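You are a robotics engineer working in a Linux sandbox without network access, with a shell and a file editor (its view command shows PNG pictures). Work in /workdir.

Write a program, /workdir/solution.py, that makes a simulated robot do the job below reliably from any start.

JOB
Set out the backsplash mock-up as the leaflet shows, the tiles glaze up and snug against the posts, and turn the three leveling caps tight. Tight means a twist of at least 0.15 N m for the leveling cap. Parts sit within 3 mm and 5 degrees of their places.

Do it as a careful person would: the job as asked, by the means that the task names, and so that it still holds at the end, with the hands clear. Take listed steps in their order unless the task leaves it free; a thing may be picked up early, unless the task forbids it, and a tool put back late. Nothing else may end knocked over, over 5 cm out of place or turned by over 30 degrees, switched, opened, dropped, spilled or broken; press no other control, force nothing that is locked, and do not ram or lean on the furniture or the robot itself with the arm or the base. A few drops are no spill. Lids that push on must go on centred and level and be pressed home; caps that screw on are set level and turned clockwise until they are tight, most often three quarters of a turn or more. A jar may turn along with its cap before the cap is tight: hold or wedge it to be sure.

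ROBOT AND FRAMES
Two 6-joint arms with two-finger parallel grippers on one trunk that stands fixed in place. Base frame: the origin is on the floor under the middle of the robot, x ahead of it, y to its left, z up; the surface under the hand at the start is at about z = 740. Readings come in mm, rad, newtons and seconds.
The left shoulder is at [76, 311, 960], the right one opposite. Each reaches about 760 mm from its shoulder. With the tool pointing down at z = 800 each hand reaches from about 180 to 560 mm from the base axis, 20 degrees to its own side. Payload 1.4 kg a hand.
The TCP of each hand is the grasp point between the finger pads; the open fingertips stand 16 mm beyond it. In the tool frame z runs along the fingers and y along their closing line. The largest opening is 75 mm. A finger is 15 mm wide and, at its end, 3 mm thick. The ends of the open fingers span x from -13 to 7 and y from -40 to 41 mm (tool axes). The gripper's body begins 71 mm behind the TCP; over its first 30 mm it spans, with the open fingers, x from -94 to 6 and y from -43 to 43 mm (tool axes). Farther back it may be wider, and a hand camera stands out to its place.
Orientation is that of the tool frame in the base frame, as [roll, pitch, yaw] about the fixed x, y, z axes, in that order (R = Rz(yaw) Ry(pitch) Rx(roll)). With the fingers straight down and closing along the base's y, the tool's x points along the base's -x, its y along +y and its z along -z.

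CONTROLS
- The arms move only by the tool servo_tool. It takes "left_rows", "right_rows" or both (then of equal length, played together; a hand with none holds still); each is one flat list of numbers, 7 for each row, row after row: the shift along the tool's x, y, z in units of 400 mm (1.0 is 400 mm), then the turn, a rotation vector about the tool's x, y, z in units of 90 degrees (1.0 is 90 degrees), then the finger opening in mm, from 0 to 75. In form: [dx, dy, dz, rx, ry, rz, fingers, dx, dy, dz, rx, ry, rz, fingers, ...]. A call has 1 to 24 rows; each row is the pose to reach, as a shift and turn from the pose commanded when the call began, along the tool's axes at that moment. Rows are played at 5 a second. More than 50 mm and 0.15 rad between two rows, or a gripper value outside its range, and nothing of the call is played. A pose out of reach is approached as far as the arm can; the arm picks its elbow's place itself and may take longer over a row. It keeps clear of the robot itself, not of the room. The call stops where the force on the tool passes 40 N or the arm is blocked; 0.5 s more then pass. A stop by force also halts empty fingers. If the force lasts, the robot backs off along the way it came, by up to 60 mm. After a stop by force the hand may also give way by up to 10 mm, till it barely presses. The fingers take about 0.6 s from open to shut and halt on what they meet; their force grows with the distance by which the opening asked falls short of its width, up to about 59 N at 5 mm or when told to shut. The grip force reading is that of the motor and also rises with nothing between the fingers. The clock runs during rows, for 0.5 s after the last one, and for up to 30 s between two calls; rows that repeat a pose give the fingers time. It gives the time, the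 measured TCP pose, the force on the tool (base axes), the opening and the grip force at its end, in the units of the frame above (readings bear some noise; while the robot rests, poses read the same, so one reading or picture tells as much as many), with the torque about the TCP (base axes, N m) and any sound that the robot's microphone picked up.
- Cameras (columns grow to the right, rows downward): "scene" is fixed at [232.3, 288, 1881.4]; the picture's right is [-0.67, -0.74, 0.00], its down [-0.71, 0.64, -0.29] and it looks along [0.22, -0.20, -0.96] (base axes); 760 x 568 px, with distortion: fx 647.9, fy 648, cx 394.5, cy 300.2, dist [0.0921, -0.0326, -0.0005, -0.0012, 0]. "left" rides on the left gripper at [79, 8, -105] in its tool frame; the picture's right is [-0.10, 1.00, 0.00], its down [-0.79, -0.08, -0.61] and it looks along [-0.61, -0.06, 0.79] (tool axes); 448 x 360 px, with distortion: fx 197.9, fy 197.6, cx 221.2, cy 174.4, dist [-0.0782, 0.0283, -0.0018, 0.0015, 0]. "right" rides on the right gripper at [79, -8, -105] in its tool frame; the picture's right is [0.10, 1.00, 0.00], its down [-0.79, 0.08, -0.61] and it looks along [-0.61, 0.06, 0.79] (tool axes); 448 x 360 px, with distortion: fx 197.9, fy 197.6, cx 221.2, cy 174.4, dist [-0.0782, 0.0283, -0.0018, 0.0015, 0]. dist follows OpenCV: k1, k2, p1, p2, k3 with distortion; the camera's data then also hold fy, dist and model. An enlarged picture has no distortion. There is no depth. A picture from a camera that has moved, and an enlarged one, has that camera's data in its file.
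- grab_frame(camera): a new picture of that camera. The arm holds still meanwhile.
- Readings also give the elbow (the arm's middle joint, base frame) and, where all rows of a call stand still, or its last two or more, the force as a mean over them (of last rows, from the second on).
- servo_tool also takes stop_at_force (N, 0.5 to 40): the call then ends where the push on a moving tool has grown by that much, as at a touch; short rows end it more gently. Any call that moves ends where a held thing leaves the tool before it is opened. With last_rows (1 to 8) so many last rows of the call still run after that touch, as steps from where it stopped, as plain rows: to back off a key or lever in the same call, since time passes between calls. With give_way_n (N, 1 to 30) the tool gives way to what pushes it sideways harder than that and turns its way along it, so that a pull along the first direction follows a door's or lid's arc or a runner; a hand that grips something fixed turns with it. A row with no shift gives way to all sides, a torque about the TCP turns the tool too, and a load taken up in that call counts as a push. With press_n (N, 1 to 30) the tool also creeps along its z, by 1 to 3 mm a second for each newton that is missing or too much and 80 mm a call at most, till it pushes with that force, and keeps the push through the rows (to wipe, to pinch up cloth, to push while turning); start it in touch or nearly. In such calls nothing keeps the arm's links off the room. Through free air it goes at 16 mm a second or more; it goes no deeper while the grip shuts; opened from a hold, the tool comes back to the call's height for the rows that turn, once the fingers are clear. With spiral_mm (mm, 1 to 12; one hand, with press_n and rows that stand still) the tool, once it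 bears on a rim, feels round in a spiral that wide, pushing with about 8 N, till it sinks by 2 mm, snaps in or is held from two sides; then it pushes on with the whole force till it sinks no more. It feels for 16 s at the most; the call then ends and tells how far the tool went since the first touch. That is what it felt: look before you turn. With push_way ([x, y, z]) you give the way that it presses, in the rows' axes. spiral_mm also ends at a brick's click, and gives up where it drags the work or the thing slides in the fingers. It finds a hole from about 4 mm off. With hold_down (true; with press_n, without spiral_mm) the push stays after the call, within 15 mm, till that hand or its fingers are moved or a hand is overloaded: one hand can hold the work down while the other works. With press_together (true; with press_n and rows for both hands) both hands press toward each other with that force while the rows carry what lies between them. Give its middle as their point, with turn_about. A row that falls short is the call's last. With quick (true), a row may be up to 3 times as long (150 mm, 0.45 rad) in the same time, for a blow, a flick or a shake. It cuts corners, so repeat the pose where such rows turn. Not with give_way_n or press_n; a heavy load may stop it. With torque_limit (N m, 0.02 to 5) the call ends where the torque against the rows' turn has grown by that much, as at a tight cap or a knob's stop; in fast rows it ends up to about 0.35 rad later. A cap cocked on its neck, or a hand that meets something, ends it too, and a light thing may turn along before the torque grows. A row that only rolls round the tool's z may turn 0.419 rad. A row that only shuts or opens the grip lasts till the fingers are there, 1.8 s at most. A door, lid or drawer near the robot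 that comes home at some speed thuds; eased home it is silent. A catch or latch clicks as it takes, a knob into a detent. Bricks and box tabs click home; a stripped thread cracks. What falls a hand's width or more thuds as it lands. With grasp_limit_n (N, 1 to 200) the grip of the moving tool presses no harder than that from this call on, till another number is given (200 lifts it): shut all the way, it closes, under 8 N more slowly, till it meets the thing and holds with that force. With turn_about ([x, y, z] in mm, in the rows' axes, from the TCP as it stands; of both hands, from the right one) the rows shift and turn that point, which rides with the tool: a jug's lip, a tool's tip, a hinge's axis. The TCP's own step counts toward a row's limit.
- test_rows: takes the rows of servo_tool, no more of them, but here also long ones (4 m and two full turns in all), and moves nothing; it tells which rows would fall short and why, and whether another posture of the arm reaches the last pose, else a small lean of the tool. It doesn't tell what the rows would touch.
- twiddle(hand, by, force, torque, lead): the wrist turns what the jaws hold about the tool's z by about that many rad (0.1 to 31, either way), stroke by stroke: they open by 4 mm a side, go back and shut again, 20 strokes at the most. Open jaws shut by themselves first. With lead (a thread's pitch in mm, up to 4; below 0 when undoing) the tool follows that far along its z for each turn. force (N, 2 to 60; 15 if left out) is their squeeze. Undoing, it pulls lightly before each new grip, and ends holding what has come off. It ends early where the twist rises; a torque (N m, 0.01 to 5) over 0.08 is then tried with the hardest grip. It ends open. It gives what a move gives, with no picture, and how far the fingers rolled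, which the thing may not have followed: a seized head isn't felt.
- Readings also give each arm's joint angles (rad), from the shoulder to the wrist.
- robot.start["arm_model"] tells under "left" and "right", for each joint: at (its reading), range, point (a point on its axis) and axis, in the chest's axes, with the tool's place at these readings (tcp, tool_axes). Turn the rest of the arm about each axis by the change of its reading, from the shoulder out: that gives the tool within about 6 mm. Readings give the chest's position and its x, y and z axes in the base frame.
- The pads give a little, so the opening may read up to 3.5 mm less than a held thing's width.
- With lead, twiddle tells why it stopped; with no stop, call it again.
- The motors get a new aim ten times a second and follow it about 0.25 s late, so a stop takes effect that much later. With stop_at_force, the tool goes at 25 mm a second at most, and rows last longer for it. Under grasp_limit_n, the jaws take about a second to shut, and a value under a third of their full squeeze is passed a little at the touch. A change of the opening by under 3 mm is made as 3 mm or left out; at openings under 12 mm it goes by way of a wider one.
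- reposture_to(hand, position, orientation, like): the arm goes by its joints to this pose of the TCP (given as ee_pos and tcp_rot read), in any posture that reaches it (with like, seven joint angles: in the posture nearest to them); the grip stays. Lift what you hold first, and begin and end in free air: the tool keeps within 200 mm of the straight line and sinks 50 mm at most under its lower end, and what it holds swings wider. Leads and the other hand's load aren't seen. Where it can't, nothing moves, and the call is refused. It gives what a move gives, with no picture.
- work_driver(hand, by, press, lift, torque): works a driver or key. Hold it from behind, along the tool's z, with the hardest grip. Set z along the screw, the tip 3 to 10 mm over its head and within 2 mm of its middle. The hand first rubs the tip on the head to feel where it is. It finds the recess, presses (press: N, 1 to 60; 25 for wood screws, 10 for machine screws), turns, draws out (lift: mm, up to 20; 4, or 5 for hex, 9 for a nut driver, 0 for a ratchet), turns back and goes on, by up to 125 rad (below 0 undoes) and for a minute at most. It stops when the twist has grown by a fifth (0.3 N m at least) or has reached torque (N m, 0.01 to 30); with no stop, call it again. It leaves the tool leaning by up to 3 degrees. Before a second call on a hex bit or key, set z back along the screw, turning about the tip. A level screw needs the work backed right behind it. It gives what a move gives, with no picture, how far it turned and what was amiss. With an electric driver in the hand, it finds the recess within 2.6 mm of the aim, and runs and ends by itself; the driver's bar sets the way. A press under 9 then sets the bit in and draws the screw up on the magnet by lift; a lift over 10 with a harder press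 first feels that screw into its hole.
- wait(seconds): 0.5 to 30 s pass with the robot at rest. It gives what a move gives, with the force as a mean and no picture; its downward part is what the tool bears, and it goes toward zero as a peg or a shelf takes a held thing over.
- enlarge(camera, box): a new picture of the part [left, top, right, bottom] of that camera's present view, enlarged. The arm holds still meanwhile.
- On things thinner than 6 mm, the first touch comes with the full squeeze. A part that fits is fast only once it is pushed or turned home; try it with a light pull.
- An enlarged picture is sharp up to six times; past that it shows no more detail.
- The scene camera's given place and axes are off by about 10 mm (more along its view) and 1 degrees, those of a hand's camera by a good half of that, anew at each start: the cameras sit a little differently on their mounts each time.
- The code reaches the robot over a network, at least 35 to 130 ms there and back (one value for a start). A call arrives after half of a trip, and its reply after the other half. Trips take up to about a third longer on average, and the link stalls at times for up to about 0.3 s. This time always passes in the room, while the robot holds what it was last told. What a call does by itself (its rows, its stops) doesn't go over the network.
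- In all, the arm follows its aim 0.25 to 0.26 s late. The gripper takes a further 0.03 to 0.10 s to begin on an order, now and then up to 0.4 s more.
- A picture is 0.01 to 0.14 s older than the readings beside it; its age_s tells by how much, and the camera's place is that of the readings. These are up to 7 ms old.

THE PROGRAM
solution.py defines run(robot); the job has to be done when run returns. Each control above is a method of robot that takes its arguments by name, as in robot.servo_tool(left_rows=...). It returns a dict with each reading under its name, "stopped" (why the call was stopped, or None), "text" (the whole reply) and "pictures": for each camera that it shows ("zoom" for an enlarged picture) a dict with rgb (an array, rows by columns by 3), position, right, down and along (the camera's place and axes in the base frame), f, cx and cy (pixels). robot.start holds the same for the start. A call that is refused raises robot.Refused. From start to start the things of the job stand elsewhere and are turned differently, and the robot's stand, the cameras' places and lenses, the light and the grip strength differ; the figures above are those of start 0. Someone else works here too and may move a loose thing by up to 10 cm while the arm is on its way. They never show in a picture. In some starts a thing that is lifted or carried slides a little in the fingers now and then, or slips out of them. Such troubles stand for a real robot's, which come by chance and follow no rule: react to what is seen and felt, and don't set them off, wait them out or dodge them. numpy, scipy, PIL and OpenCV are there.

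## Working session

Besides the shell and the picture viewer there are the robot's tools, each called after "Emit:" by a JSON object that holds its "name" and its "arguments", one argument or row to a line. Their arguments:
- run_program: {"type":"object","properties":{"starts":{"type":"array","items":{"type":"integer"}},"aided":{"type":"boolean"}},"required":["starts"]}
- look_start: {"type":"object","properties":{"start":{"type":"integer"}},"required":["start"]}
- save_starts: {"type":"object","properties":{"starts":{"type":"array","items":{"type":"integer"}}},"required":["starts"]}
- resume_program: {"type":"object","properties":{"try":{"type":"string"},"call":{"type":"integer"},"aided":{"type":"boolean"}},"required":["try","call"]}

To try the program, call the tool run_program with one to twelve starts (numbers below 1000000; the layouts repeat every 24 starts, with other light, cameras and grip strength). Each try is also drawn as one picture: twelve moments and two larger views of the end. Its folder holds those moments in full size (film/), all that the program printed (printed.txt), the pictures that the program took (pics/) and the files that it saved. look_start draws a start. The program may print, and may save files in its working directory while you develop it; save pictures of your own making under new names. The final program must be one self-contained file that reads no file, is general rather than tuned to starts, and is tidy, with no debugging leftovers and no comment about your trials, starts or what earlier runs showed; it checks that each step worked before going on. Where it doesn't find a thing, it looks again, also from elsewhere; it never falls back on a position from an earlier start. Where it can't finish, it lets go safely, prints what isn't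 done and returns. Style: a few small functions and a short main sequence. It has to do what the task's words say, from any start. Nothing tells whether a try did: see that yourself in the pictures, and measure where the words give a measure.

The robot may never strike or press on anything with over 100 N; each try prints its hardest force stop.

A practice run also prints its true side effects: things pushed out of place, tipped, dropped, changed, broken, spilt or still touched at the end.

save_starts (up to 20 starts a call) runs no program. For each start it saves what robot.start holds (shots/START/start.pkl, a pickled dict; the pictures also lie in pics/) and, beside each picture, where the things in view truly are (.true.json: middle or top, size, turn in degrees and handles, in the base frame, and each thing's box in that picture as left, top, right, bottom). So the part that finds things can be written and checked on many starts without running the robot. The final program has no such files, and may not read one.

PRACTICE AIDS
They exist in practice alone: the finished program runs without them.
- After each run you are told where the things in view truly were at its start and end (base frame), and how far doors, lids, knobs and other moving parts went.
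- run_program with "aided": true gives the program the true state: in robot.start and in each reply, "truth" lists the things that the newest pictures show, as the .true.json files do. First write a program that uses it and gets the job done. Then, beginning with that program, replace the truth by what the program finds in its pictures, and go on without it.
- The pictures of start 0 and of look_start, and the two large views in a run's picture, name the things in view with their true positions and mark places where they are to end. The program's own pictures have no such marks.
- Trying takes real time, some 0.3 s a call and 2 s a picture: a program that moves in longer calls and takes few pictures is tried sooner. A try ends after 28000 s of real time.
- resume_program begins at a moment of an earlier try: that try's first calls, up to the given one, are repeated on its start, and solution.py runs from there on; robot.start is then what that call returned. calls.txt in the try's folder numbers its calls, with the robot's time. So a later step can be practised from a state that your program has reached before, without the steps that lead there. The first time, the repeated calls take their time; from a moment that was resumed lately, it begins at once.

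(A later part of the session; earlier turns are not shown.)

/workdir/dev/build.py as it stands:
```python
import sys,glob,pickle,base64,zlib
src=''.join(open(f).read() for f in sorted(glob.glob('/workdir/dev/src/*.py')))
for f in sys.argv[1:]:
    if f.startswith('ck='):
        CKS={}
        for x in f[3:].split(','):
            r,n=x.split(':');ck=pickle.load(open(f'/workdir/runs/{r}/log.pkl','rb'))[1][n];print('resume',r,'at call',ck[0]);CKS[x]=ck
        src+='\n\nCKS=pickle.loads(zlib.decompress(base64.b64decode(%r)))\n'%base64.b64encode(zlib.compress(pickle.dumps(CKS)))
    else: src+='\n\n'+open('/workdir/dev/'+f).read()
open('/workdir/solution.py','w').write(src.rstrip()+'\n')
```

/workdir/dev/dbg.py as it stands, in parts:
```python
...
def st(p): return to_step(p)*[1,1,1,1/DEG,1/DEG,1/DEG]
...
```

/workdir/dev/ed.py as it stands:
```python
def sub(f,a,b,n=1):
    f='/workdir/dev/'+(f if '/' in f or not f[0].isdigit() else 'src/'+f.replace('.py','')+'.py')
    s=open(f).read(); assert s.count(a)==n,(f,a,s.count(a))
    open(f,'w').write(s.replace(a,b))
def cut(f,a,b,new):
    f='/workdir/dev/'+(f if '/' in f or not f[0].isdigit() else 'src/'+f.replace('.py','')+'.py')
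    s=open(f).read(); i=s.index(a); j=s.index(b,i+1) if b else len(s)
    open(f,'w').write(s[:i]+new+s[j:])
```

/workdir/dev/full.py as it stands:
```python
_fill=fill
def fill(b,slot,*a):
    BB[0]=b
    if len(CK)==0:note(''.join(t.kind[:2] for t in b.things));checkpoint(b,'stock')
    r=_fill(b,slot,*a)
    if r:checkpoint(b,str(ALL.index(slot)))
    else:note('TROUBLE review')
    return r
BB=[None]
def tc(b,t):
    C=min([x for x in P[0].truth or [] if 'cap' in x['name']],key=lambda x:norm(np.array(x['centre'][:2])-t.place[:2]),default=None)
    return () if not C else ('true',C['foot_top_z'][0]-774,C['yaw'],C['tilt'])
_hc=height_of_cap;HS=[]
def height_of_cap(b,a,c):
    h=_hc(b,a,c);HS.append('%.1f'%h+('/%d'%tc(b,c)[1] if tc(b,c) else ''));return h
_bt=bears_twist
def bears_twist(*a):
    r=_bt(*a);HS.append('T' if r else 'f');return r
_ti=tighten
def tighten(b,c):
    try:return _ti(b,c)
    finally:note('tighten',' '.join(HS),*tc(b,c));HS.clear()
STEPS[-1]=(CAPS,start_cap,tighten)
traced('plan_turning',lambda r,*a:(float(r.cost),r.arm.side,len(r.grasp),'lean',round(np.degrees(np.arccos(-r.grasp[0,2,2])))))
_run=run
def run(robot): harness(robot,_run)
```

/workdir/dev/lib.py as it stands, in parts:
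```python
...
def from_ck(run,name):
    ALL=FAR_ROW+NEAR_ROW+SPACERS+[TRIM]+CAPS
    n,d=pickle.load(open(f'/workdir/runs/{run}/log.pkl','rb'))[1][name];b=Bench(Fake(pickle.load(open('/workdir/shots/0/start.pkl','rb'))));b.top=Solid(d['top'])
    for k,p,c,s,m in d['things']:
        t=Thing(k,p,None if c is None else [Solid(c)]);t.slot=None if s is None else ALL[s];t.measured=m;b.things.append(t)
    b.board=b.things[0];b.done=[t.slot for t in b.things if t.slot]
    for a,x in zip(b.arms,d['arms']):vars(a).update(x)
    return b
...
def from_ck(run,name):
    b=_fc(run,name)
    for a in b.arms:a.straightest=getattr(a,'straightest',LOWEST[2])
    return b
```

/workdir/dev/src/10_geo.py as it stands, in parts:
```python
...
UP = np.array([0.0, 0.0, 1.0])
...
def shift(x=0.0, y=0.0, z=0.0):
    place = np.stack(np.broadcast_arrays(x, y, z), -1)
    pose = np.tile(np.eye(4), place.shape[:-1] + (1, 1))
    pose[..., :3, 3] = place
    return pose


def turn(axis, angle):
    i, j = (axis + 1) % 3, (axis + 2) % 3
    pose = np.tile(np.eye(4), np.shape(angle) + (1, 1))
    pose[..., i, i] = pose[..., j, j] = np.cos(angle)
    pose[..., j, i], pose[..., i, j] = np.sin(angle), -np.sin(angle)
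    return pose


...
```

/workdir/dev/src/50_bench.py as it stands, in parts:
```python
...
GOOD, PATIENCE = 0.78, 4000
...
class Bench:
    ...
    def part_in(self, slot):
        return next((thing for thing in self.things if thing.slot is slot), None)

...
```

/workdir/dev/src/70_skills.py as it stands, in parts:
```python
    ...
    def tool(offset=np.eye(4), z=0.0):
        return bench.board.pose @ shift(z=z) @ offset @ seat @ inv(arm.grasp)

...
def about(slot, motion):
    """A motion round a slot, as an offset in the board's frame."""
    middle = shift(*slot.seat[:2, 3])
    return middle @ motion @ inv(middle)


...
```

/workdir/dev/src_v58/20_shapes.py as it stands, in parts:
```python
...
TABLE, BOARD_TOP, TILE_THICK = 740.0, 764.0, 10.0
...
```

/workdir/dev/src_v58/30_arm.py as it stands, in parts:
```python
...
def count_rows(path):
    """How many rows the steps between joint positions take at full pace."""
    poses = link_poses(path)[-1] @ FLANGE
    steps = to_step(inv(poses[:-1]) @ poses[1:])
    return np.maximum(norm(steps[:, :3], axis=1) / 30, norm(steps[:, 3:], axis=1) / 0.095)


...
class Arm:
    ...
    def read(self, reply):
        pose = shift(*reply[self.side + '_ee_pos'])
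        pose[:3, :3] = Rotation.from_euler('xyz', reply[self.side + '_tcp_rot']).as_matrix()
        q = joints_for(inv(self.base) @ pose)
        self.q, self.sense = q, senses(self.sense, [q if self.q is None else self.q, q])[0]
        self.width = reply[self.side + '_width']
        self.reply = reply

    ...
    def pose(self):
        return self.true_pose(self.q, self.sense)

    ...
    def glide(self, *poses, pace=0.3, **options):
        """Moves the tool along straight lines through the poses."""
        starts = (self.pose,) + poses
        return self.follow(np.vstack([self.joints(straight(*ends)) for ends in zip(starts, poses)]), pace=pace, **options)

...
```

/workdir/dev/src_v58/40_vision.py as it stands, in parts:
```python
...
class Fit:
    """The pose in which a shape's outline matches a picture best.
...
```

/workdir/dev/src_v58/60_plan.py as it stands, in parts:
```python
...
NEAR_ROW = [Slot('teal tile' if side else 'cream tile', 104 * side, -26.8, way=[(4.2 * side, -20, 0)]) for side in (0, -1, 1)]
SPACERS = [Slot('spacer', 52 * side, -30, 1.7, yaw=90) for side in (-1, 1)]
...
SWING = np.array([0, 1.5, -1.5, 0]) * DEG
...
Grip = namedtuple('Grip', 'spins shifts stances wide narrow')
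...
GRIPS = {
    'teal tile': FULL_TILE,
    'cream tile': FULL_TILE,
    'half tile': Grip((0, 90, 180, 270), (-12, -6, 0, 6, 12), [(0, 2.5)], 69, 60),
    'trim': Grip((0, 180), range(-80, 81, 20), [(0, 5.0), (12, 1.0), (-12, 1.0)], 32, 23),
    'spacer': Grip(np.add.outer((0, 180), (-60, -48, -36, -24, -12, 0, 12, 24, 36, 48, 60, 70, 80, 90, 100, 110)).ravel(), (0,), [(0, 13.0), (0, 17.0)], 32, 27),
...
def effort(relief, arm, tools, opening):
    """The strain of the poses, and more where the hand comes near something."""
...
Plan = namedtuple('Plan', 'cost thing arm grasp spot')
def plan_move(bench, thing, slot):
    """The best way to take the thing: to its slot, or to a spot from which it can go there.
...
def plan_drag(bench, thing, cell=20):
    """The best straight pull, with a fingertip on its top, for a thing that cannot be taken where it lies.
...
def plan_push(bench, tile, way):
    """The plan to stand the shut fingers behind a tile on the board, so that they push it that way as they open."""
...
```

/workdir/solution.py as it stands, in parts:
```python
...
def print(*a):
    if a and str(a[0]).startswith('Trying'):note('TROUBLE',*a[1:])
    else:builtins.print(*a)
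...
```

View /tmp/m.png

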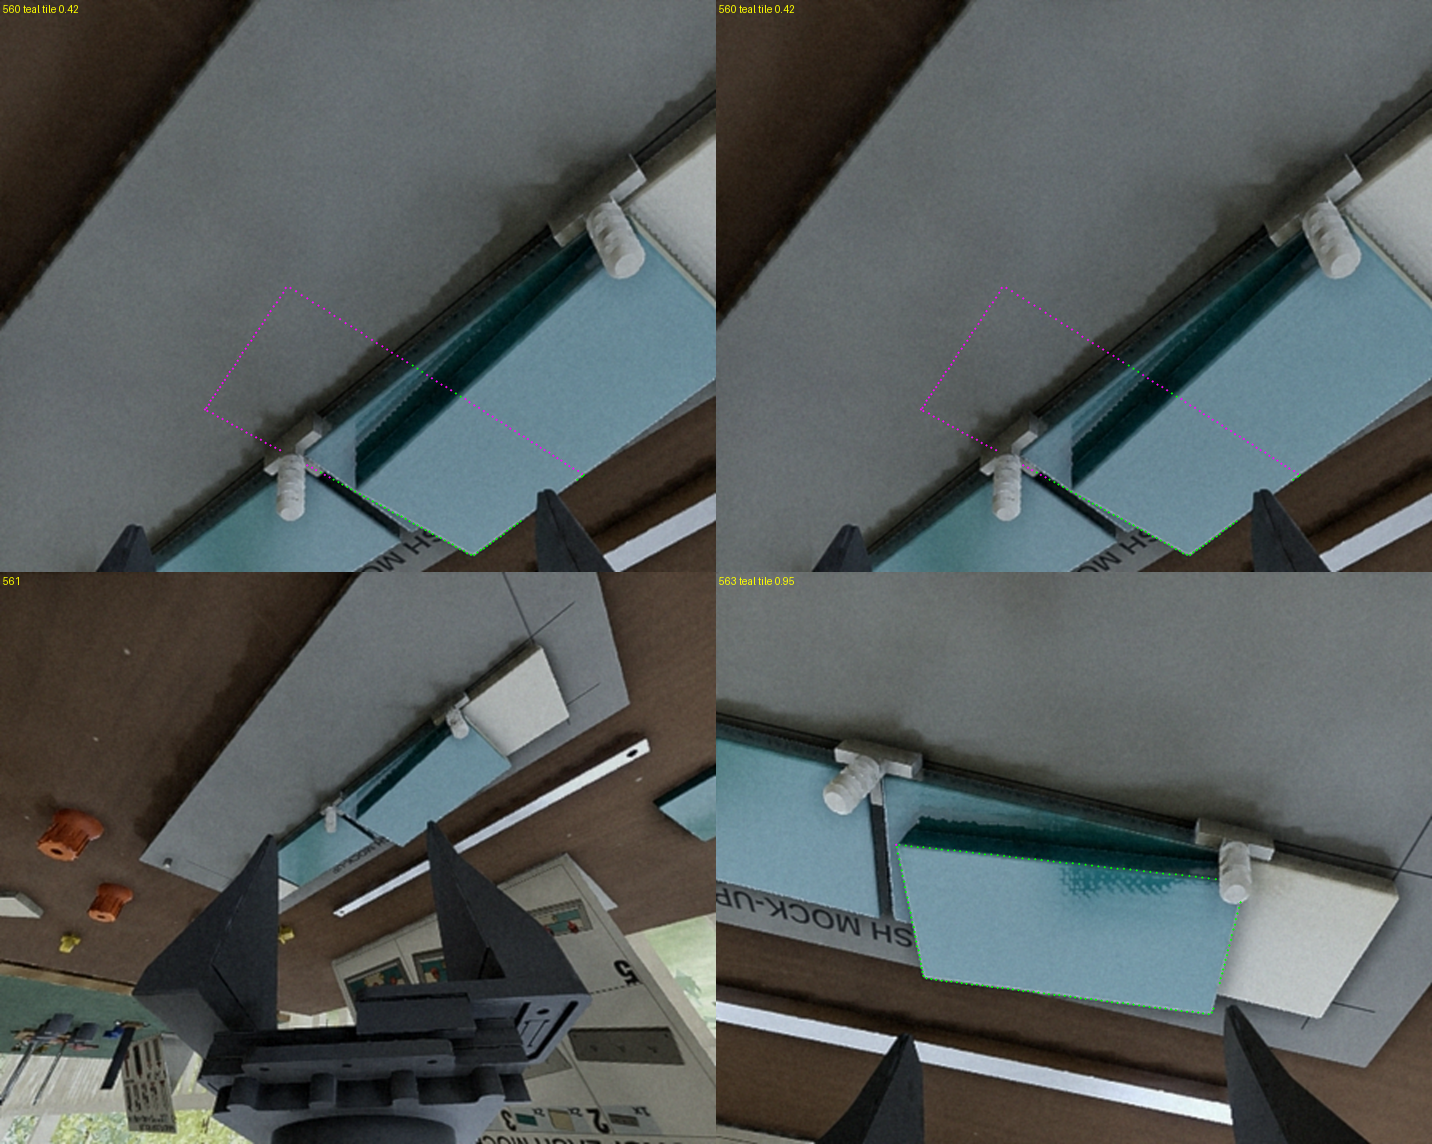

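```bash
cd /workdir/dev; cp -r src src_v62; python3 build.py; cat src/10_geo.py src/30_arm.py src/44_calib.py; python3 - <<'E'
import ast,re,collections
s=open('/workdir/solution.py').read();t=ast.parse(s)
names=collections.Counter(re.findall(r'[A-Za-z_][A-Za-z_0-9]*',s))
for n in ast.walk(t):
    if isinstance(n,(ast.FunctionDef,ast.ClassDef)) and names[n.name]<2:print('unused',n.name)
    if isinstance(n,ast.Name) and isinstance(n.ctx,ast.Store) and names[n.id]<2:print('unused var',n.id)
    if isinstance(n,ast.alias) and names[(n.asname or n.name)]<2:print('unused import',n.name)
    if isinstance(n,ast.Attribute) and isinstance(n.ctx,ast.Store) and names[n.attr]<2:print('unused attr',n.attr)
print(len(s.splitlines()),max(map(len,s.splitlines())))
E
```

```text
"""Sets out the backsplash mock-up: two rows of tiles, spacers, edge trim and three leveling caps.

Lengths are in mm, poses are 4x4 matrices.  The hand cameras find the parts by colour and measure
them by fitting their edges.  Every such fit also refines a model of each arm's errors, so that
moves can be planned in the true frame of the table.
"""
from collections import defaultdict, namedtuple
from contextlib import suppress
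from itertools import takewhile

import cv2
import numpy as np
from numpy.linalg import inv, norm
from scipy.ndimage import gaussian_filter1d, maximum_filter1d, minimum_filter
from scipy.spatial import ConvexHull
from scipy.spatial.transform import Rotation

DEG = np.pi / 180
X, Y, Z = 0, 1, 2
UP = np.array([0.0, 0.0, 1.0])


class Trouble(Exception):
    """A step did not work out."""


class Dropped(Trouble):
    """A part has left the fingers."""


# ---------------------------------------------------------------- poses (all work on stacks)

def shift(x=0.0, y=0.0, z=0.0):
    place = np.stack(np.broadcast_arrays(x, y, z), -1)
    pose = np.tile(np.eye(4), place.shape[:-1] + (1, 1))
    pose[..., :3, 3] = place
    return pose


def turn(axis, angle):
    i, j = (axis + 1) % 3, (axis + 2) % 3
    pose = np.tile(np.eye(4), np.shape(angle) + (1, 1))
    pose[..., i, i] = pose[..., j, j] = np.cos(angle)
    pose[..., j, i], pose[..., i, j] = np.sin(angle), -np.sin(angle)
    return pose


def to_pose(step):
    """The pose of a shift and a rotation vector."""
    step = np.array(step, float)
    pose = shift(step[..., 0], step[..., 1], step[..., 2])
    pose[..., :3, :3] = Rotation.from_rotvec(step[..., 3:].reshape(-1, 3)).as_matrix().reshape(pose[..., :3, :3].shape)
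    return pose


def to_step(pose):
    spin = Rotation.from_matrix(pose[..., :3, :3].reshape(-1, 3, 3)).as_rotvec()
    return np.concatenate([pose[..., :3, 3], spin.reshape(pose.shape[:-2] + (3,))], -1)


def carry(pose, points):
    """Points given in the frame `pose`, in the outer frame."""
    return np.asarray(points, float) @ np.swapaxes(pose[..., :3, :3], -1, -2) + pose[..., None, :3, 3]


def yaw_of(pose):
    return np.arctan2(pose[..., 1, 0], pose[..., 0, 0])


def flat(pose, z):
    """The level pose at height z that is nearest to `pose`."""
    return shift(pose[..., 0, 3], pose[..., 1, 3], z) @ turn(Z, yaw_of(pose))


def straight(start, end):
    """Poses along the straight way from start to end."""
    step = to_step(inv(start) @ end)
    count = int(norm(step[:3]) / 10 + norm(step[3:]) / 0.1) + 2
    return start @ to_pose(np.arange(1, count + 1)[:, None] / count * step)


def grid(*axes):
    return [values.ravel() for values in np.meshgrid(*axes, indexing='ij')]


DOWN = turn(Y, np.pi)


# ---------------------------------------------------------------- the arms

LINKS = [shift(), shift(x=20), shift(z=264), shift(245, 0, 60), shift(x=74), shift()]
AXES = (Z, Y, Y, Y, Z, X)
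FLANGE = shift(166.2, 0, -44) @ turn(Y, 90 * DEG)
LOWEST = np.array([-2.4, -0.5, -1.15, -1.49, -1.49, -2.01])
HIGHEST = np.array([2.4, 1.9, 1.35, 1.49, 1.49, 2.01])
STIFF_ELBOW, TAUT_ELBOW = -0.7, -0.9
DRAW_IN = np.array([0, -0.49, 1, -0.51, 0, 0])
FRICTION = np.array([0.27, 0.47, 0.58, 0.47, 0.48, 0.48]) * DEG
FRICTION_PER_LOAD = np.array([0, 0.052, 0, 0, 0, 0]) * DEG
PAYLOAD_SHARE = np.array([0, 0.2, 0.2, 1, 1, 1])
NIMBLENESS = np.array([0, 0, 0, 0.6, 2, 2]) * DEG
PLAY = 0.125 * DEG
STIFFNESS = np.array([80, 80, 80, 10, 10, 10])
MASSES = [(1, 1.0, (0, 0, 132)), (2, 1.0, (122, 0, 30)), (3, 0.5, (74, 0, 0)), (5, 1.0, (56, 0, -4))]

# An arm's errors: joint offsets, sag per N m, backlash, the stand's pose and the camera's mount.
OFFSET, SAG, BACKLASH, STAND, MOUNT = (slice(i, i + 6) for i in range(0, 30, 6))
USUAL_ERRORS = np.concatenate([np.zeros(6), np.array([0, 0.05, 0.1, 0.5, 0.5, 0.3]) * DEG,
                               np.array([0.15, 0.03, 0, 0, 0.1, 0.055]) * DEG, np.zeros(12)])
ERROR_SPREAD = np.concatenate([np.array([2, 1, 1, 3, 2, 3]) * DEG, np.array([1e-3, 0.1, 0.15, 0.4, 0.4, 0.3]) * DEG,
                               np.array([0.06, 0.03, 0.03, 0.04, 0.06, 0.05]) * DEG,
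                               [3, 3, 3, DEG, DEG, 0.01 * DEG], [7, 7, 7, 0.7 * DEG, 0.7 * DEG, 0.7 * DEG]])


def link_poses(q):
    poses = [np.eye(4)]
    for i, (link, axis) in enumerate(zip(LINKS, AXES)):
        poses.append(poses[-1] @ link @ turn(axis, q[..., i]))
    return poses[1:]


def gravity_torques(q):
    links = link_poses(q)
    torques = np.zeros(q.shape)
    for link, mass, centre in MASSES:
        for i in range(link + 1):
            lever = carry(links[link], [centre])[..., 0, :] - links[i][..., :3, 3]
            torques[..., i] += (np.cross(lever, (0, 0, -9.81e-3 * mass)) * links[i][..., :3, AXES[i]]).sum(-1)
    return torques


def jacobian(q, point=(0, 0, 12)):
    """For each joint, how fast a point of the tool frame shifts and the tool turns."""
    links = np.array(link_poses(q))
    axes = links[range(6), :3, AXES]
    return np.hstack([np.cross(axes, carry(links[-1] @ FLANGE, [point]) - links[:, :3, 3]), axes])


def count_rows(path):
    """How many rows the steps between joint positions take at full pace."""
    poses = link_poses(path)[-1] @ FLANGE
    steps = to_step(inv(poses[:-1]) @ poses[1:])
    return np.maximum(norm(steps[:, :3], axis=1) / 30, norm(steps[:, 3:], axis=1) / 0.095)


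def senses(sense, path):
    """Where each joint stands within its backlash, from -1 to 1, after each step of a path."""
    found = []
    for step in np.diff(path, axis=0):
        sense = np.clip(sense + step / PLAY, -1, 1)
        found.append(sense)
    return np.array(found)


def joints_for(pose):
    """Inverse kinematics in the arm's own frame; a pose out of reach gives a straight elbow."""
    wrist = pose @ inv(FLANGE)
    swing = np.arctan2(wrist[..., 1, 3], wrist[..., 0, 3])
    wrist = turn(Z, -swing) @ wrist
    pitch = np.arctan2(-wrist[..., 2, 0], wrist[..., 0, 0])
    out, up = wrist[..., 0, 3] - 20 - 74 * np.cos(pitch), wrist[..., 2, 3] + 74 * np.sin(pitch)
    upper, fore = 264, np.hypot(245, 60)
    bend = np.arccos(np.clip((out ** 2 + up ** 2 - upper ** 2 - fore ** 2) / (2 * upper * fore), -1, 1))
    shoulder = np.arctan2(out, up) - np.arctan2(fore * np.sin(bend), upper + fore * np.cos(bend))
    elbow = bend - np.arctan2(245, 60)
    return np.stack([swing, shoulder, elbow, pitch - shoulder - elbow, np.arcsin(wrist[..., 1, 0].clip(-1, 1)),
                     np.arctan2(-wrist[..., 1, 2], wrist[..., 1, 1])], -1)


def slack(q):
    """How far the joints are from their limits."""
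    return np.minimum(q - LOWEST, HIGHEST - q).min(-1)


def body_gap(tools):
    """How far the hand stays from the robot's own stand."""
    points = carry(tools, HAND_CORNERS)
    return np.max([points[..., 0] - 175, np.abs(points[..., 1]) - 540, points[..., 2] - 1020], 0).min(-1)


class Arm:
    """One arm: its readings, the model of its errors, and its moves."""

    def __init__(self, robot, side):
        self.robot, self.side = robot, side
        self.outward = 1 if side == 'left' else -1
        self.base = shift(60, 300 * self.outward, 960)
        self.lens = turn(Z, 5.6 * DEG * self.outward) @ shift(79.6, 0, -105) @ turn(Z, 90 * DEG) @ turn(X, -37.75 * DEG)
        self.parked = np.array([0.9 * self.outward, -0.2, 0.23, 1.3, 0, 0])
        self.errors = USUAL_ERRORS.copy()
        self.sense = np.zeros(6)
        self.opening, self.adrift, self.shunned = 75.0, True, []
        self.held = self.grasp = self.q = None
        self.read(robot.start)
        self.aim = self.q

    def read(self, reply):
        pose = shift(*reply[self.side + '_ee_pos'])
        pose[:3, :3] = Rotation.from_euler('xyz', reply[self.side + '_tcp_rot']).as_matrix()
        q = joints_for(inv(self.base) @ pose)
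        self.q, self.sense = q, senses(self.sense, [q if self.q is None else self.q, q])[0]
        self.width = reply[self.side + '_width']
        self.reply = reply

    def true_pose(self, q, sense=0.0, errors=None):
        """Where the tool really is when the joints read q and last moved in the given sense."""
        errors = self.errors if errors is None else errors
        bent = q + errors[..., OFFSET] + errors[..., SAG] * gravity_torques(q) - errors[..., BACKLASH] * sense
        return self.base @ to_pose(errors[..., STAND]) @ link_poses(bent)[-1] @ FLANGE

    @property
    def pose(self):
        return self.true_pose(self.q, self.sense)

    @property
    def is_parked(self):
        return np.abs(self.q - self.parked).max() < 0.1

    @property
    def camera(self):
        """The camera's true pose in the tool frame."""
        return self.lens @ to_pose(self.errors[MOUNT])

    def joints(self, pose):
        """The readings, backlash aside, at which the tool is truly at `pose`."""
        bent = joints_for(inv(self.base @ to_pose(self.errors[STAND])) @ pose)
        return bent - self.errors[OFFSET] - self.errors[SAG] * gravity_torques(bent)

    def play(self, aims, opening=None, **options):
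        """Sends joint aims as rows; tells whether they were played to the end."""
        self.opening = self.opening if opening is None else opening
        aims = np.vstack([self.aim, np.clip(aims, LOWEST - 0.03, HIGHEST + 0.03)])
        aims = np.vstack([np.linspace(start, end, int(rows / 1.5) + 2)[1:] for start, end, rows in zip(aims, aims[1:], count_rows(aims))])
        for first in range(0, len(aims), 24):
            poses = link_poses(np.vstack([self.aim, aims[first:first + 24]]))[-1] @ FLANGE
            steps = to_step(inv(poses[0]) @ poses[1:]) / np.repeat([400, np.pi / 2], 3)
            rows = np.column_stack([steps, np.full(len(steps), self.opening)])
            self.read(self.robot.servo_tool(**{self.side + '_rows': rows.ravel().tolist()}, **options))
            done = not self.reply['stopped'] and 'out of reach' not in self.reply['text']
            self.aim, self.adrift = (aims[first:first + 24][-1], self.adrift) if done else (self.q, True)
            self.check_hold()
            if not done:
                return False
        return True

    def anchor(self):
        """Sets the robot's aim anew to where the arm rests.  Rows count from it, and a stop of either arm shifts it."""
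        if self.adrift:
            self.read(self.robot.wait(seconds=1))
            aim = self.q + self.lead(self.q)
            pose = self.base @ link_poses(aim)[-1] @ FLANGE
            with suppress(self.robot.Refused):
                self.read(self.robot.reposture_to(hand=self.side, position=pose[:3, 3].tolist(),
                                                  orientation=Rotation.from_matrix(pose[:3, :3]).as_euler('xyz').tolist(),
                                                  like=list(self.reply[self.side + '_joint angles'])))
                self.aim, self.adrift = aim, bool(self.reply['stopped'])

    def check_hold(self):
        thing = self.held
        if thing and (self.width < NARROWEST[thing.kind] or 'left the tool' in str(self.reply['stopped'])):
            thing.pose, thing.slot, thing.measured, self.held = flat(self.pose @ self.grasp, TABLE), None, False, None
            self.shunned.append(self.q)
            raise Dropped('the %s is not in the fingers' % thing.kind)

    def lead(self, q, heading=0, force=(0, 0, 0)):
        """How far the aims must be ahead of the joints to move them, bear the load and exert a force."""
        torques = jacobian(q)[:, :len(force)] @ force
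        if self.held:
            torques += PAYLOAD_SHARE * jacobian(q, self.grasp[:3, 3])[:, Z] * WEIGHTS[self.held.kind]
        return heading * (FRICTION + FRICTION_PER_LOAD * np.abs(gravity_torques(q))) + torques / 1000 / STIFFNESS

    def follow(self, path, opening=None, pace=1.0, force=(0, 0, 0), relax=True, **options):
        """Moves through joint positions; tells whether nothing stopped it."""
        sense, backlash = self.sense, self.errors[BACKLASH]
        path = np.vstack([self.q - backlash * sense, path])
        rows = count_rows(path) / pace * (1 + 8 * np.maximum(STIFF_ELBOW - path[1:, 2], 0) * min(pace, 1))
        time = np.append(0, np.cumsum(rows + 1e-9))
        ticks = np.linspace(0, time[-1], int(time[-1]) + 2)
        path = np.column_stack([np.interp(ticks, time, joint) for joint in path.T])
        headings = senses(0, 1.5 * path)
        path += backlash * np.vstack([sense, senses(sense, 2 * path)])
        aims = [q + self.lead(q, heading, force) for q, heading in zip(path[1:], headings)]
        run_up = np.linspace(self.aim, aims[0], int(count_rows(np.array([self.aim, aims[0]]))[0] / max(pace * 1.3, 0.45)) + 2)
        aims = [*run_up[1:-1], *aims, aims[-1], aims[-1]] + [path[-1] + self.lead(path[-1], 0, force)] * relax
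        done = self.play(np.array(aims), opening, **options)
        if path[:, 2].min() < STIFF_ELBOW - 0.15:
            self.read(self.robot.wait(seconds=1.2))
        if done:
            self.sense = senses(sense, path + np.linspace(0, self.q - path[-1], len(path)))[-1]
        return done

    def glide(self, *poses, pace=0.3, **options):
        """Moves the tool along straight lines through the poses."""
        starts = (self.pose,) + poses
        return self.follow(np.vstack([self.joints(straight(*ends)) for ends in zip(starts, poses)]), pace=pace, **options)

    def settle_at(self, pose):
        """Glides down to a pose in free air; if it comes to rest too far off, it rises and allows for that."""
        aim = pose
        for leeway in (1, 1.3, 1.6, 2):
            if self.joints(aim)[2] < LOWEST[2] + 0.07 or not self.glide(aim):
                break
            miss = (self.pose - pose)[:3, 3]
            if np.all(np.abs(miss) < leeway * np.array([3.5, 3.5, 1.8])):
                return
            aim = shift(*-0.7 * miss.clip(-6, (6, 6, 3))) @ aim
            self.glide(shift(z=16) @ aim)
        self.shunned, self.adrift = self.shunned + [self.q], True
        raise Trouble('the %s hand does not come to rest where it should' % self.side)

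    def steer(self, pose, within, frame=np.eye(4)):
        """Aims a dip at a pose, within x, y and degrees in a level frame, by short pushes of the wrist joints."""
        extra = np.zeros((2, 6))
        rest = np.clip(self.aim, *(self.q + self.lead(self.q, side) for side in (-0.5, 0.5)))
        for _ in range(10):
            rates = jacobian(self.q, (0, 0, 0))
            weights = np.zeros((3, 6))
            weights[:2, :3] = frame[:3, :2].T @ (np.eye(3) - np.outer(rates[1, :3] / rates[1, Z], UP))
            weights[2, 5] = 1 / DEG
            weights /= np.array(within)[:, None]
            miss = weights @ np.append((pose - self.pose)[:3, 3], to_step(pose @ inv(self.pose))[3:])
            if np.abs(miss).max() < 1:
                return
            rates = weights @ rates.T * NIMBLENESS
            need = NIMBLENESS * np.linalg.solve(rates.T @ rates + np.eye(6), rates.T @ miss)
            need /= max(1, np.abs(need).max() / (2.5 * DEG))
            need[np.abs(need) < min(0.08 * DEG, 0.5 * np.abs(need).max())] = 0
            heading, goal = np.sign(need), self.q + need
            side = (np.int32(heading > 0), range(6))
            rest = np.where(heading, goal + self.lead(goal), rest)
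            push = rest + self.lead(goal, heading) - self.lead(goal) + heading * extra[side]
            self.play(np.array([push, push, rest]))
            extra[side] += np.clip(0.8 * heading * (goal - self.q), -0.2 * DEG, 0.25 * DEG)

    def dip(self, height):
        """Lowers the tool to a height, or till it bears on something, by the shoulder alone, which keeps it best on its course."""
        shoulder = np.eye(6)[1]
        start = self.aim + shoulder * (self.q + self.lead(self.q, 1) - self.aim)
        for share in (0.6, 1, 1.4):
            depth = share * (self.pose[Z, 3] - height)
            if depth > 0.7 * share:
                end = start + shoulder * depth / -jacobian(self.q)[1, Z]
                self.play(np.vstack([np.linspace(start, end, int(depth / 2) + 2), end]))
                start = self.aim
        self.play(np.array([self.aim + shoulder * (self.q + self.lead(self.q) - self.aim)]))

    def grip(self, opening, **options):
        self.play(self.aim[None], opening, **options)


# ---------------------------------------------------------------- calibration

def misfits(arm, fits, board, changes):
    """The weighted misfit of an arm's sightings of the board, for each change of its errors and of the board's place."""
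    q, sense, seen, information = (np.array(column) for column in zip(*[
        (fit.view.q, fit.view.sense, fit.seen, fit.information) for fit in fits]))
    doubt = inv(information + 1e-4 * np.eye(6)) + np.diag(np.square([0.4, 0.4, 0.4, 0.003, 0.003, 0.003]))
    errors = arm.errors + changes[:, None, :-3]
    boards = board @ shift(changes[:, -3], changes[:, -2]) @ turn(Z, changes[:, -1])
    cameras = arm.true_pose(q, sense, errors) @ arm.lens @ to_pose(errors[..., MOUNT])
    off = to_step(inv(cameras @ FOCUS) @ boards[:, None] @ inv(seen) @ FOCUS)
    return np.einsum('nji,pnj->npi', np.linalg.cholesky(inv(doubt)), off)


def calibrate(arms, fits, board):
    """Improves the errors of both arms and the pose of the board so that all sightings agree."""
    count = len(USUAL_ERRORS)
    changes = np.vstack([np.zeros(count + 3), 1e-5 * np.eye(count + 3)])
    stiffness = np.concatenate([ERROR_SPREAD, ERROR_SPREAD, np.full(3, 100)]) ** -2.0
    for _ in range(3):
        normal = np.diag(stiffness)
        push = stiffness * np.concatenate([USUAL_ERRORS - arm.errors for arm in arms] + [np.zeros(3)])
        for number, arm in enumerate(arms):
            own = [fit for fit in fits if fit.view.arm is arm]
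            free = np.append(np.arange(count) + number * count, 2 * count + np.arange(3))
            for miss, *changed in misfits(arm, own, board.pose, changes) if own else []:
                rates = (np.array(changed) - miss) / 1e-5
                weight = 1 / (1 + miss @ miss / 25)
                normal[np.ix_(free, free)] += weight * rates @ rates.T
                push[free] -= weight * rates @ miss
        change = np.linalg.solve(normal, push)
        for number, arm in enumerate(arms):
            arm.errors = arm.errors + change[number * count:(number + 1) * count]
        board.pose = board.pose @ shift(*change[-3:-1]) @ turn(Z, change[-1])

unused run
unused __str__
2048 161
```

```bash
cd /workdir/dev; awk 'length>132 {print FILENAME": "FNR": "length": "$0}' src/*.py
```

```text
src/30_arm.py: 146: 138:         aims = np.vstack([np.linspace(start, end, int(rows / 1.5) + 2)[1:] for start, end, rows in zip(aims, aims[1:], count_rows(aims))])
src/50_bench.py: 240: 133:             fit = Fit(view, thing.kind, thing.pose, [0.3 if thing.kind == 'trim' else 8, 8, 1.5, 0.015, 0.015, 0.1], None, others, 7)
src/50_bench.py: 249: 134:         twins = [other for other in others if other.kind == thing.kind and other.measured and norm(other.place - fit.pose[:3, 3]) < 7]
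src/60_plan.py: 39: 161:     'spacer': Grip(np.add.outer((0, 180), (-60, -48, -36, -24, -12, 0, 12, 24, 36, 48, 60, 70, 80, 90, 100, 110)).ravel(), (0,), [(0, 13.0), (0, 17.0)], 32, 27),
src/60_plan.py: 160: 138:             leaving, retaking = (np.array([effort(relief, arm, spots[i] @ poses, wide) for arm in bench.arms]) for poses in (held, tools))
src/60_plan.py: 178: 134:     """The best way to pinch a fallen part and put it down so far tipped up that it rights itself, or else better aligned for that."""
src/60_plan.py: 258: 138:                     best = Plan(total.min(), thing, arm, inv(thing.pose) @ tools[i], moves.reshape(-1, 4, 4)[total.argmin()] @ thing.pose)
src/60_plan.py: 292: 142:     low, high = (extreme(edges, axis=1, initial=start, where=edges[..., Z:] < TILE_THICK) for extreme, start in ((np.min, 99), (np.max, -99)))
src/70_skills.py: 349: 133:                 arm.glide(*tool(about(slot, shift(along) @ turn(Z, SWING)), 6), pace=0.1, force=1.5 * (bench.board.pose[:3, Y] - UP))
```

```bash
cd /workdir/dev; cat > e34.py <<'E'
from ed import *
sub('30_arm','''        aims = np.vstack([np.linspace(start, end, int(rows / 1.5) + 2)[1:] for start, end, rows in zip(aims, aims[1:], count_rows(aims))])
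''','''        aims = np.vstack([np.linspace(start, end, int(rows / 1.5) + 2)[1:]
                          for start, end, rows in zip(aims, aims[1:], count_rows(aims))])
''')
sub('50_bench','''            fit = Fit(view, thing.kind, thing.pose, [0.3 if thing.kind == 'trim' else 8, 8, 1.5, 0.015, 0.015, 0.1], None, others, 7)
''','''            lengthwise = 0.3 if thing.kind == 'trim' else 8
            fit = Fit(view, thing.kind, thing.pose, [lengthwise, 8, 1.5, 0.015, 0.015, 0.1], None, others, 7)
''')
sub('50_bench','''        twins = [other for other in others if other.kind == thing.kind and other.measured and norm(other.place - fit.pose[:3, 3]) < 7]
        if fit.score <= GOOD or twins or''','''        twin = any(other.kind == thing.kind and other.measured and norm(other.place - fit.pose[:3, 3]) < 7 for other in others)
        if fit.score <= GOOD or twin or''')
sub('60_plan','''    'spacer': Grip(np.add.outer((0, 180), (-60, -48, -36, -24, -12, 0, 12, 24, 36, 48, 60, 70, 80, 90, 100, 110)).ravel(), (0,), [(0, 13.0), (0, 17.0)], 32, 27),
''','''    'spacer': Grip(np.add.outer((0, 180), [*range(-60, 60, 12), *range(60, 120, 10)]).ravel(), (0,),
                   [(0, 13.0), (0, 17.0)], 32, 27),
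''')
sub('60_plan','''            leaving, retaking = (np.array([effort(relief, arm, spots[i] @ poses, wide) for arm in bench.arms]) for poses in (held, tools))
''','''            leaving, retaking = (np.array([effort(relief, arm, spots[i] @ poses, wide) for arm in bench.arms])
                                 for poses in (held, tools))
''')
sub('60_plan','''    """The best way to pinch a fallen part and put it down so far tipped up that it rights itself, or else better aligned for that."""
''','''    """The best way to pinch a fallen part and put it down so far tipped up that it rights itself, or else aligned for that."""
''')
sub('60_plan','''                    best = Plan(total.min(), thing, arm, inv(thing.pose) @ tools[i], moves.reshape(-1, 4, 4)[total.argmin()] @ thing.pose)
''','''                    spot = moves.reshape(-1, 4, 4)[total.argmin()] @ thing.pose
                    best = Plan(total.min(), thing, arm, inv(thing.pose) @ tools[i], spot)
''')
sub('60_plan','''    low, high = (extreme(edges, axis=1, initial=start, where=edges[..., Z:] < TILE_THICK) for extreme, start in ((np.min, 99), (np.max, -99)))
''','''    beside = edges[..., Z:] < TILE_THICK
    low, high = edges.min(1, initial=99, where=beside), edges.max(1, initial=-99, where=beside)
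''')
sub('70_skills','''                arm.glide(*tool(about(slot, shift(along) @ turn(Z, SWING)), 6), pace=0.1, force=1.5 * (bench.board.pose[:3, Y] - UP))
''','''                inward = bench.board.pose[:3, Y] - UP
                arm.glide(*tool(about(slot, shift(along) @ turn(Z, SWING)), 6), pace=0.1, force=1.5 * inward)
''')
E
python3 e34.py; cat > t84.py <<'E'
from lib import *
b=from_ck('058_start135','6')
print(GRIPS['spacer'].spins[:16])
t=b.part_in(NEAR_ROW[1]);p=plan_push(b,t,np.array([0,1,0]));print(p.cost,st(p.grasp))
t=[t for t in b.things if t.kind=='cap'][0];p=plan_drag(b,t);print(p.cost)
t=[t for t in b.things if t.kind=='spacer'][0];p=plan_move(b,t,SPACERS[0]);print(p.cost)
E
python3 t84.py; rm -rf src_v62; cp -r src src_v62; python3 build.py dbg.py full.py
```

```text
[-60 -48 -36 -24 -12   0  12  24  36  48  60  70  80  90 100 110]
0.0032851498383932435 [-102.71  -63.85   20.   -180.      0.      0.  ]
1.03068097695112
0.5001518790342953
```

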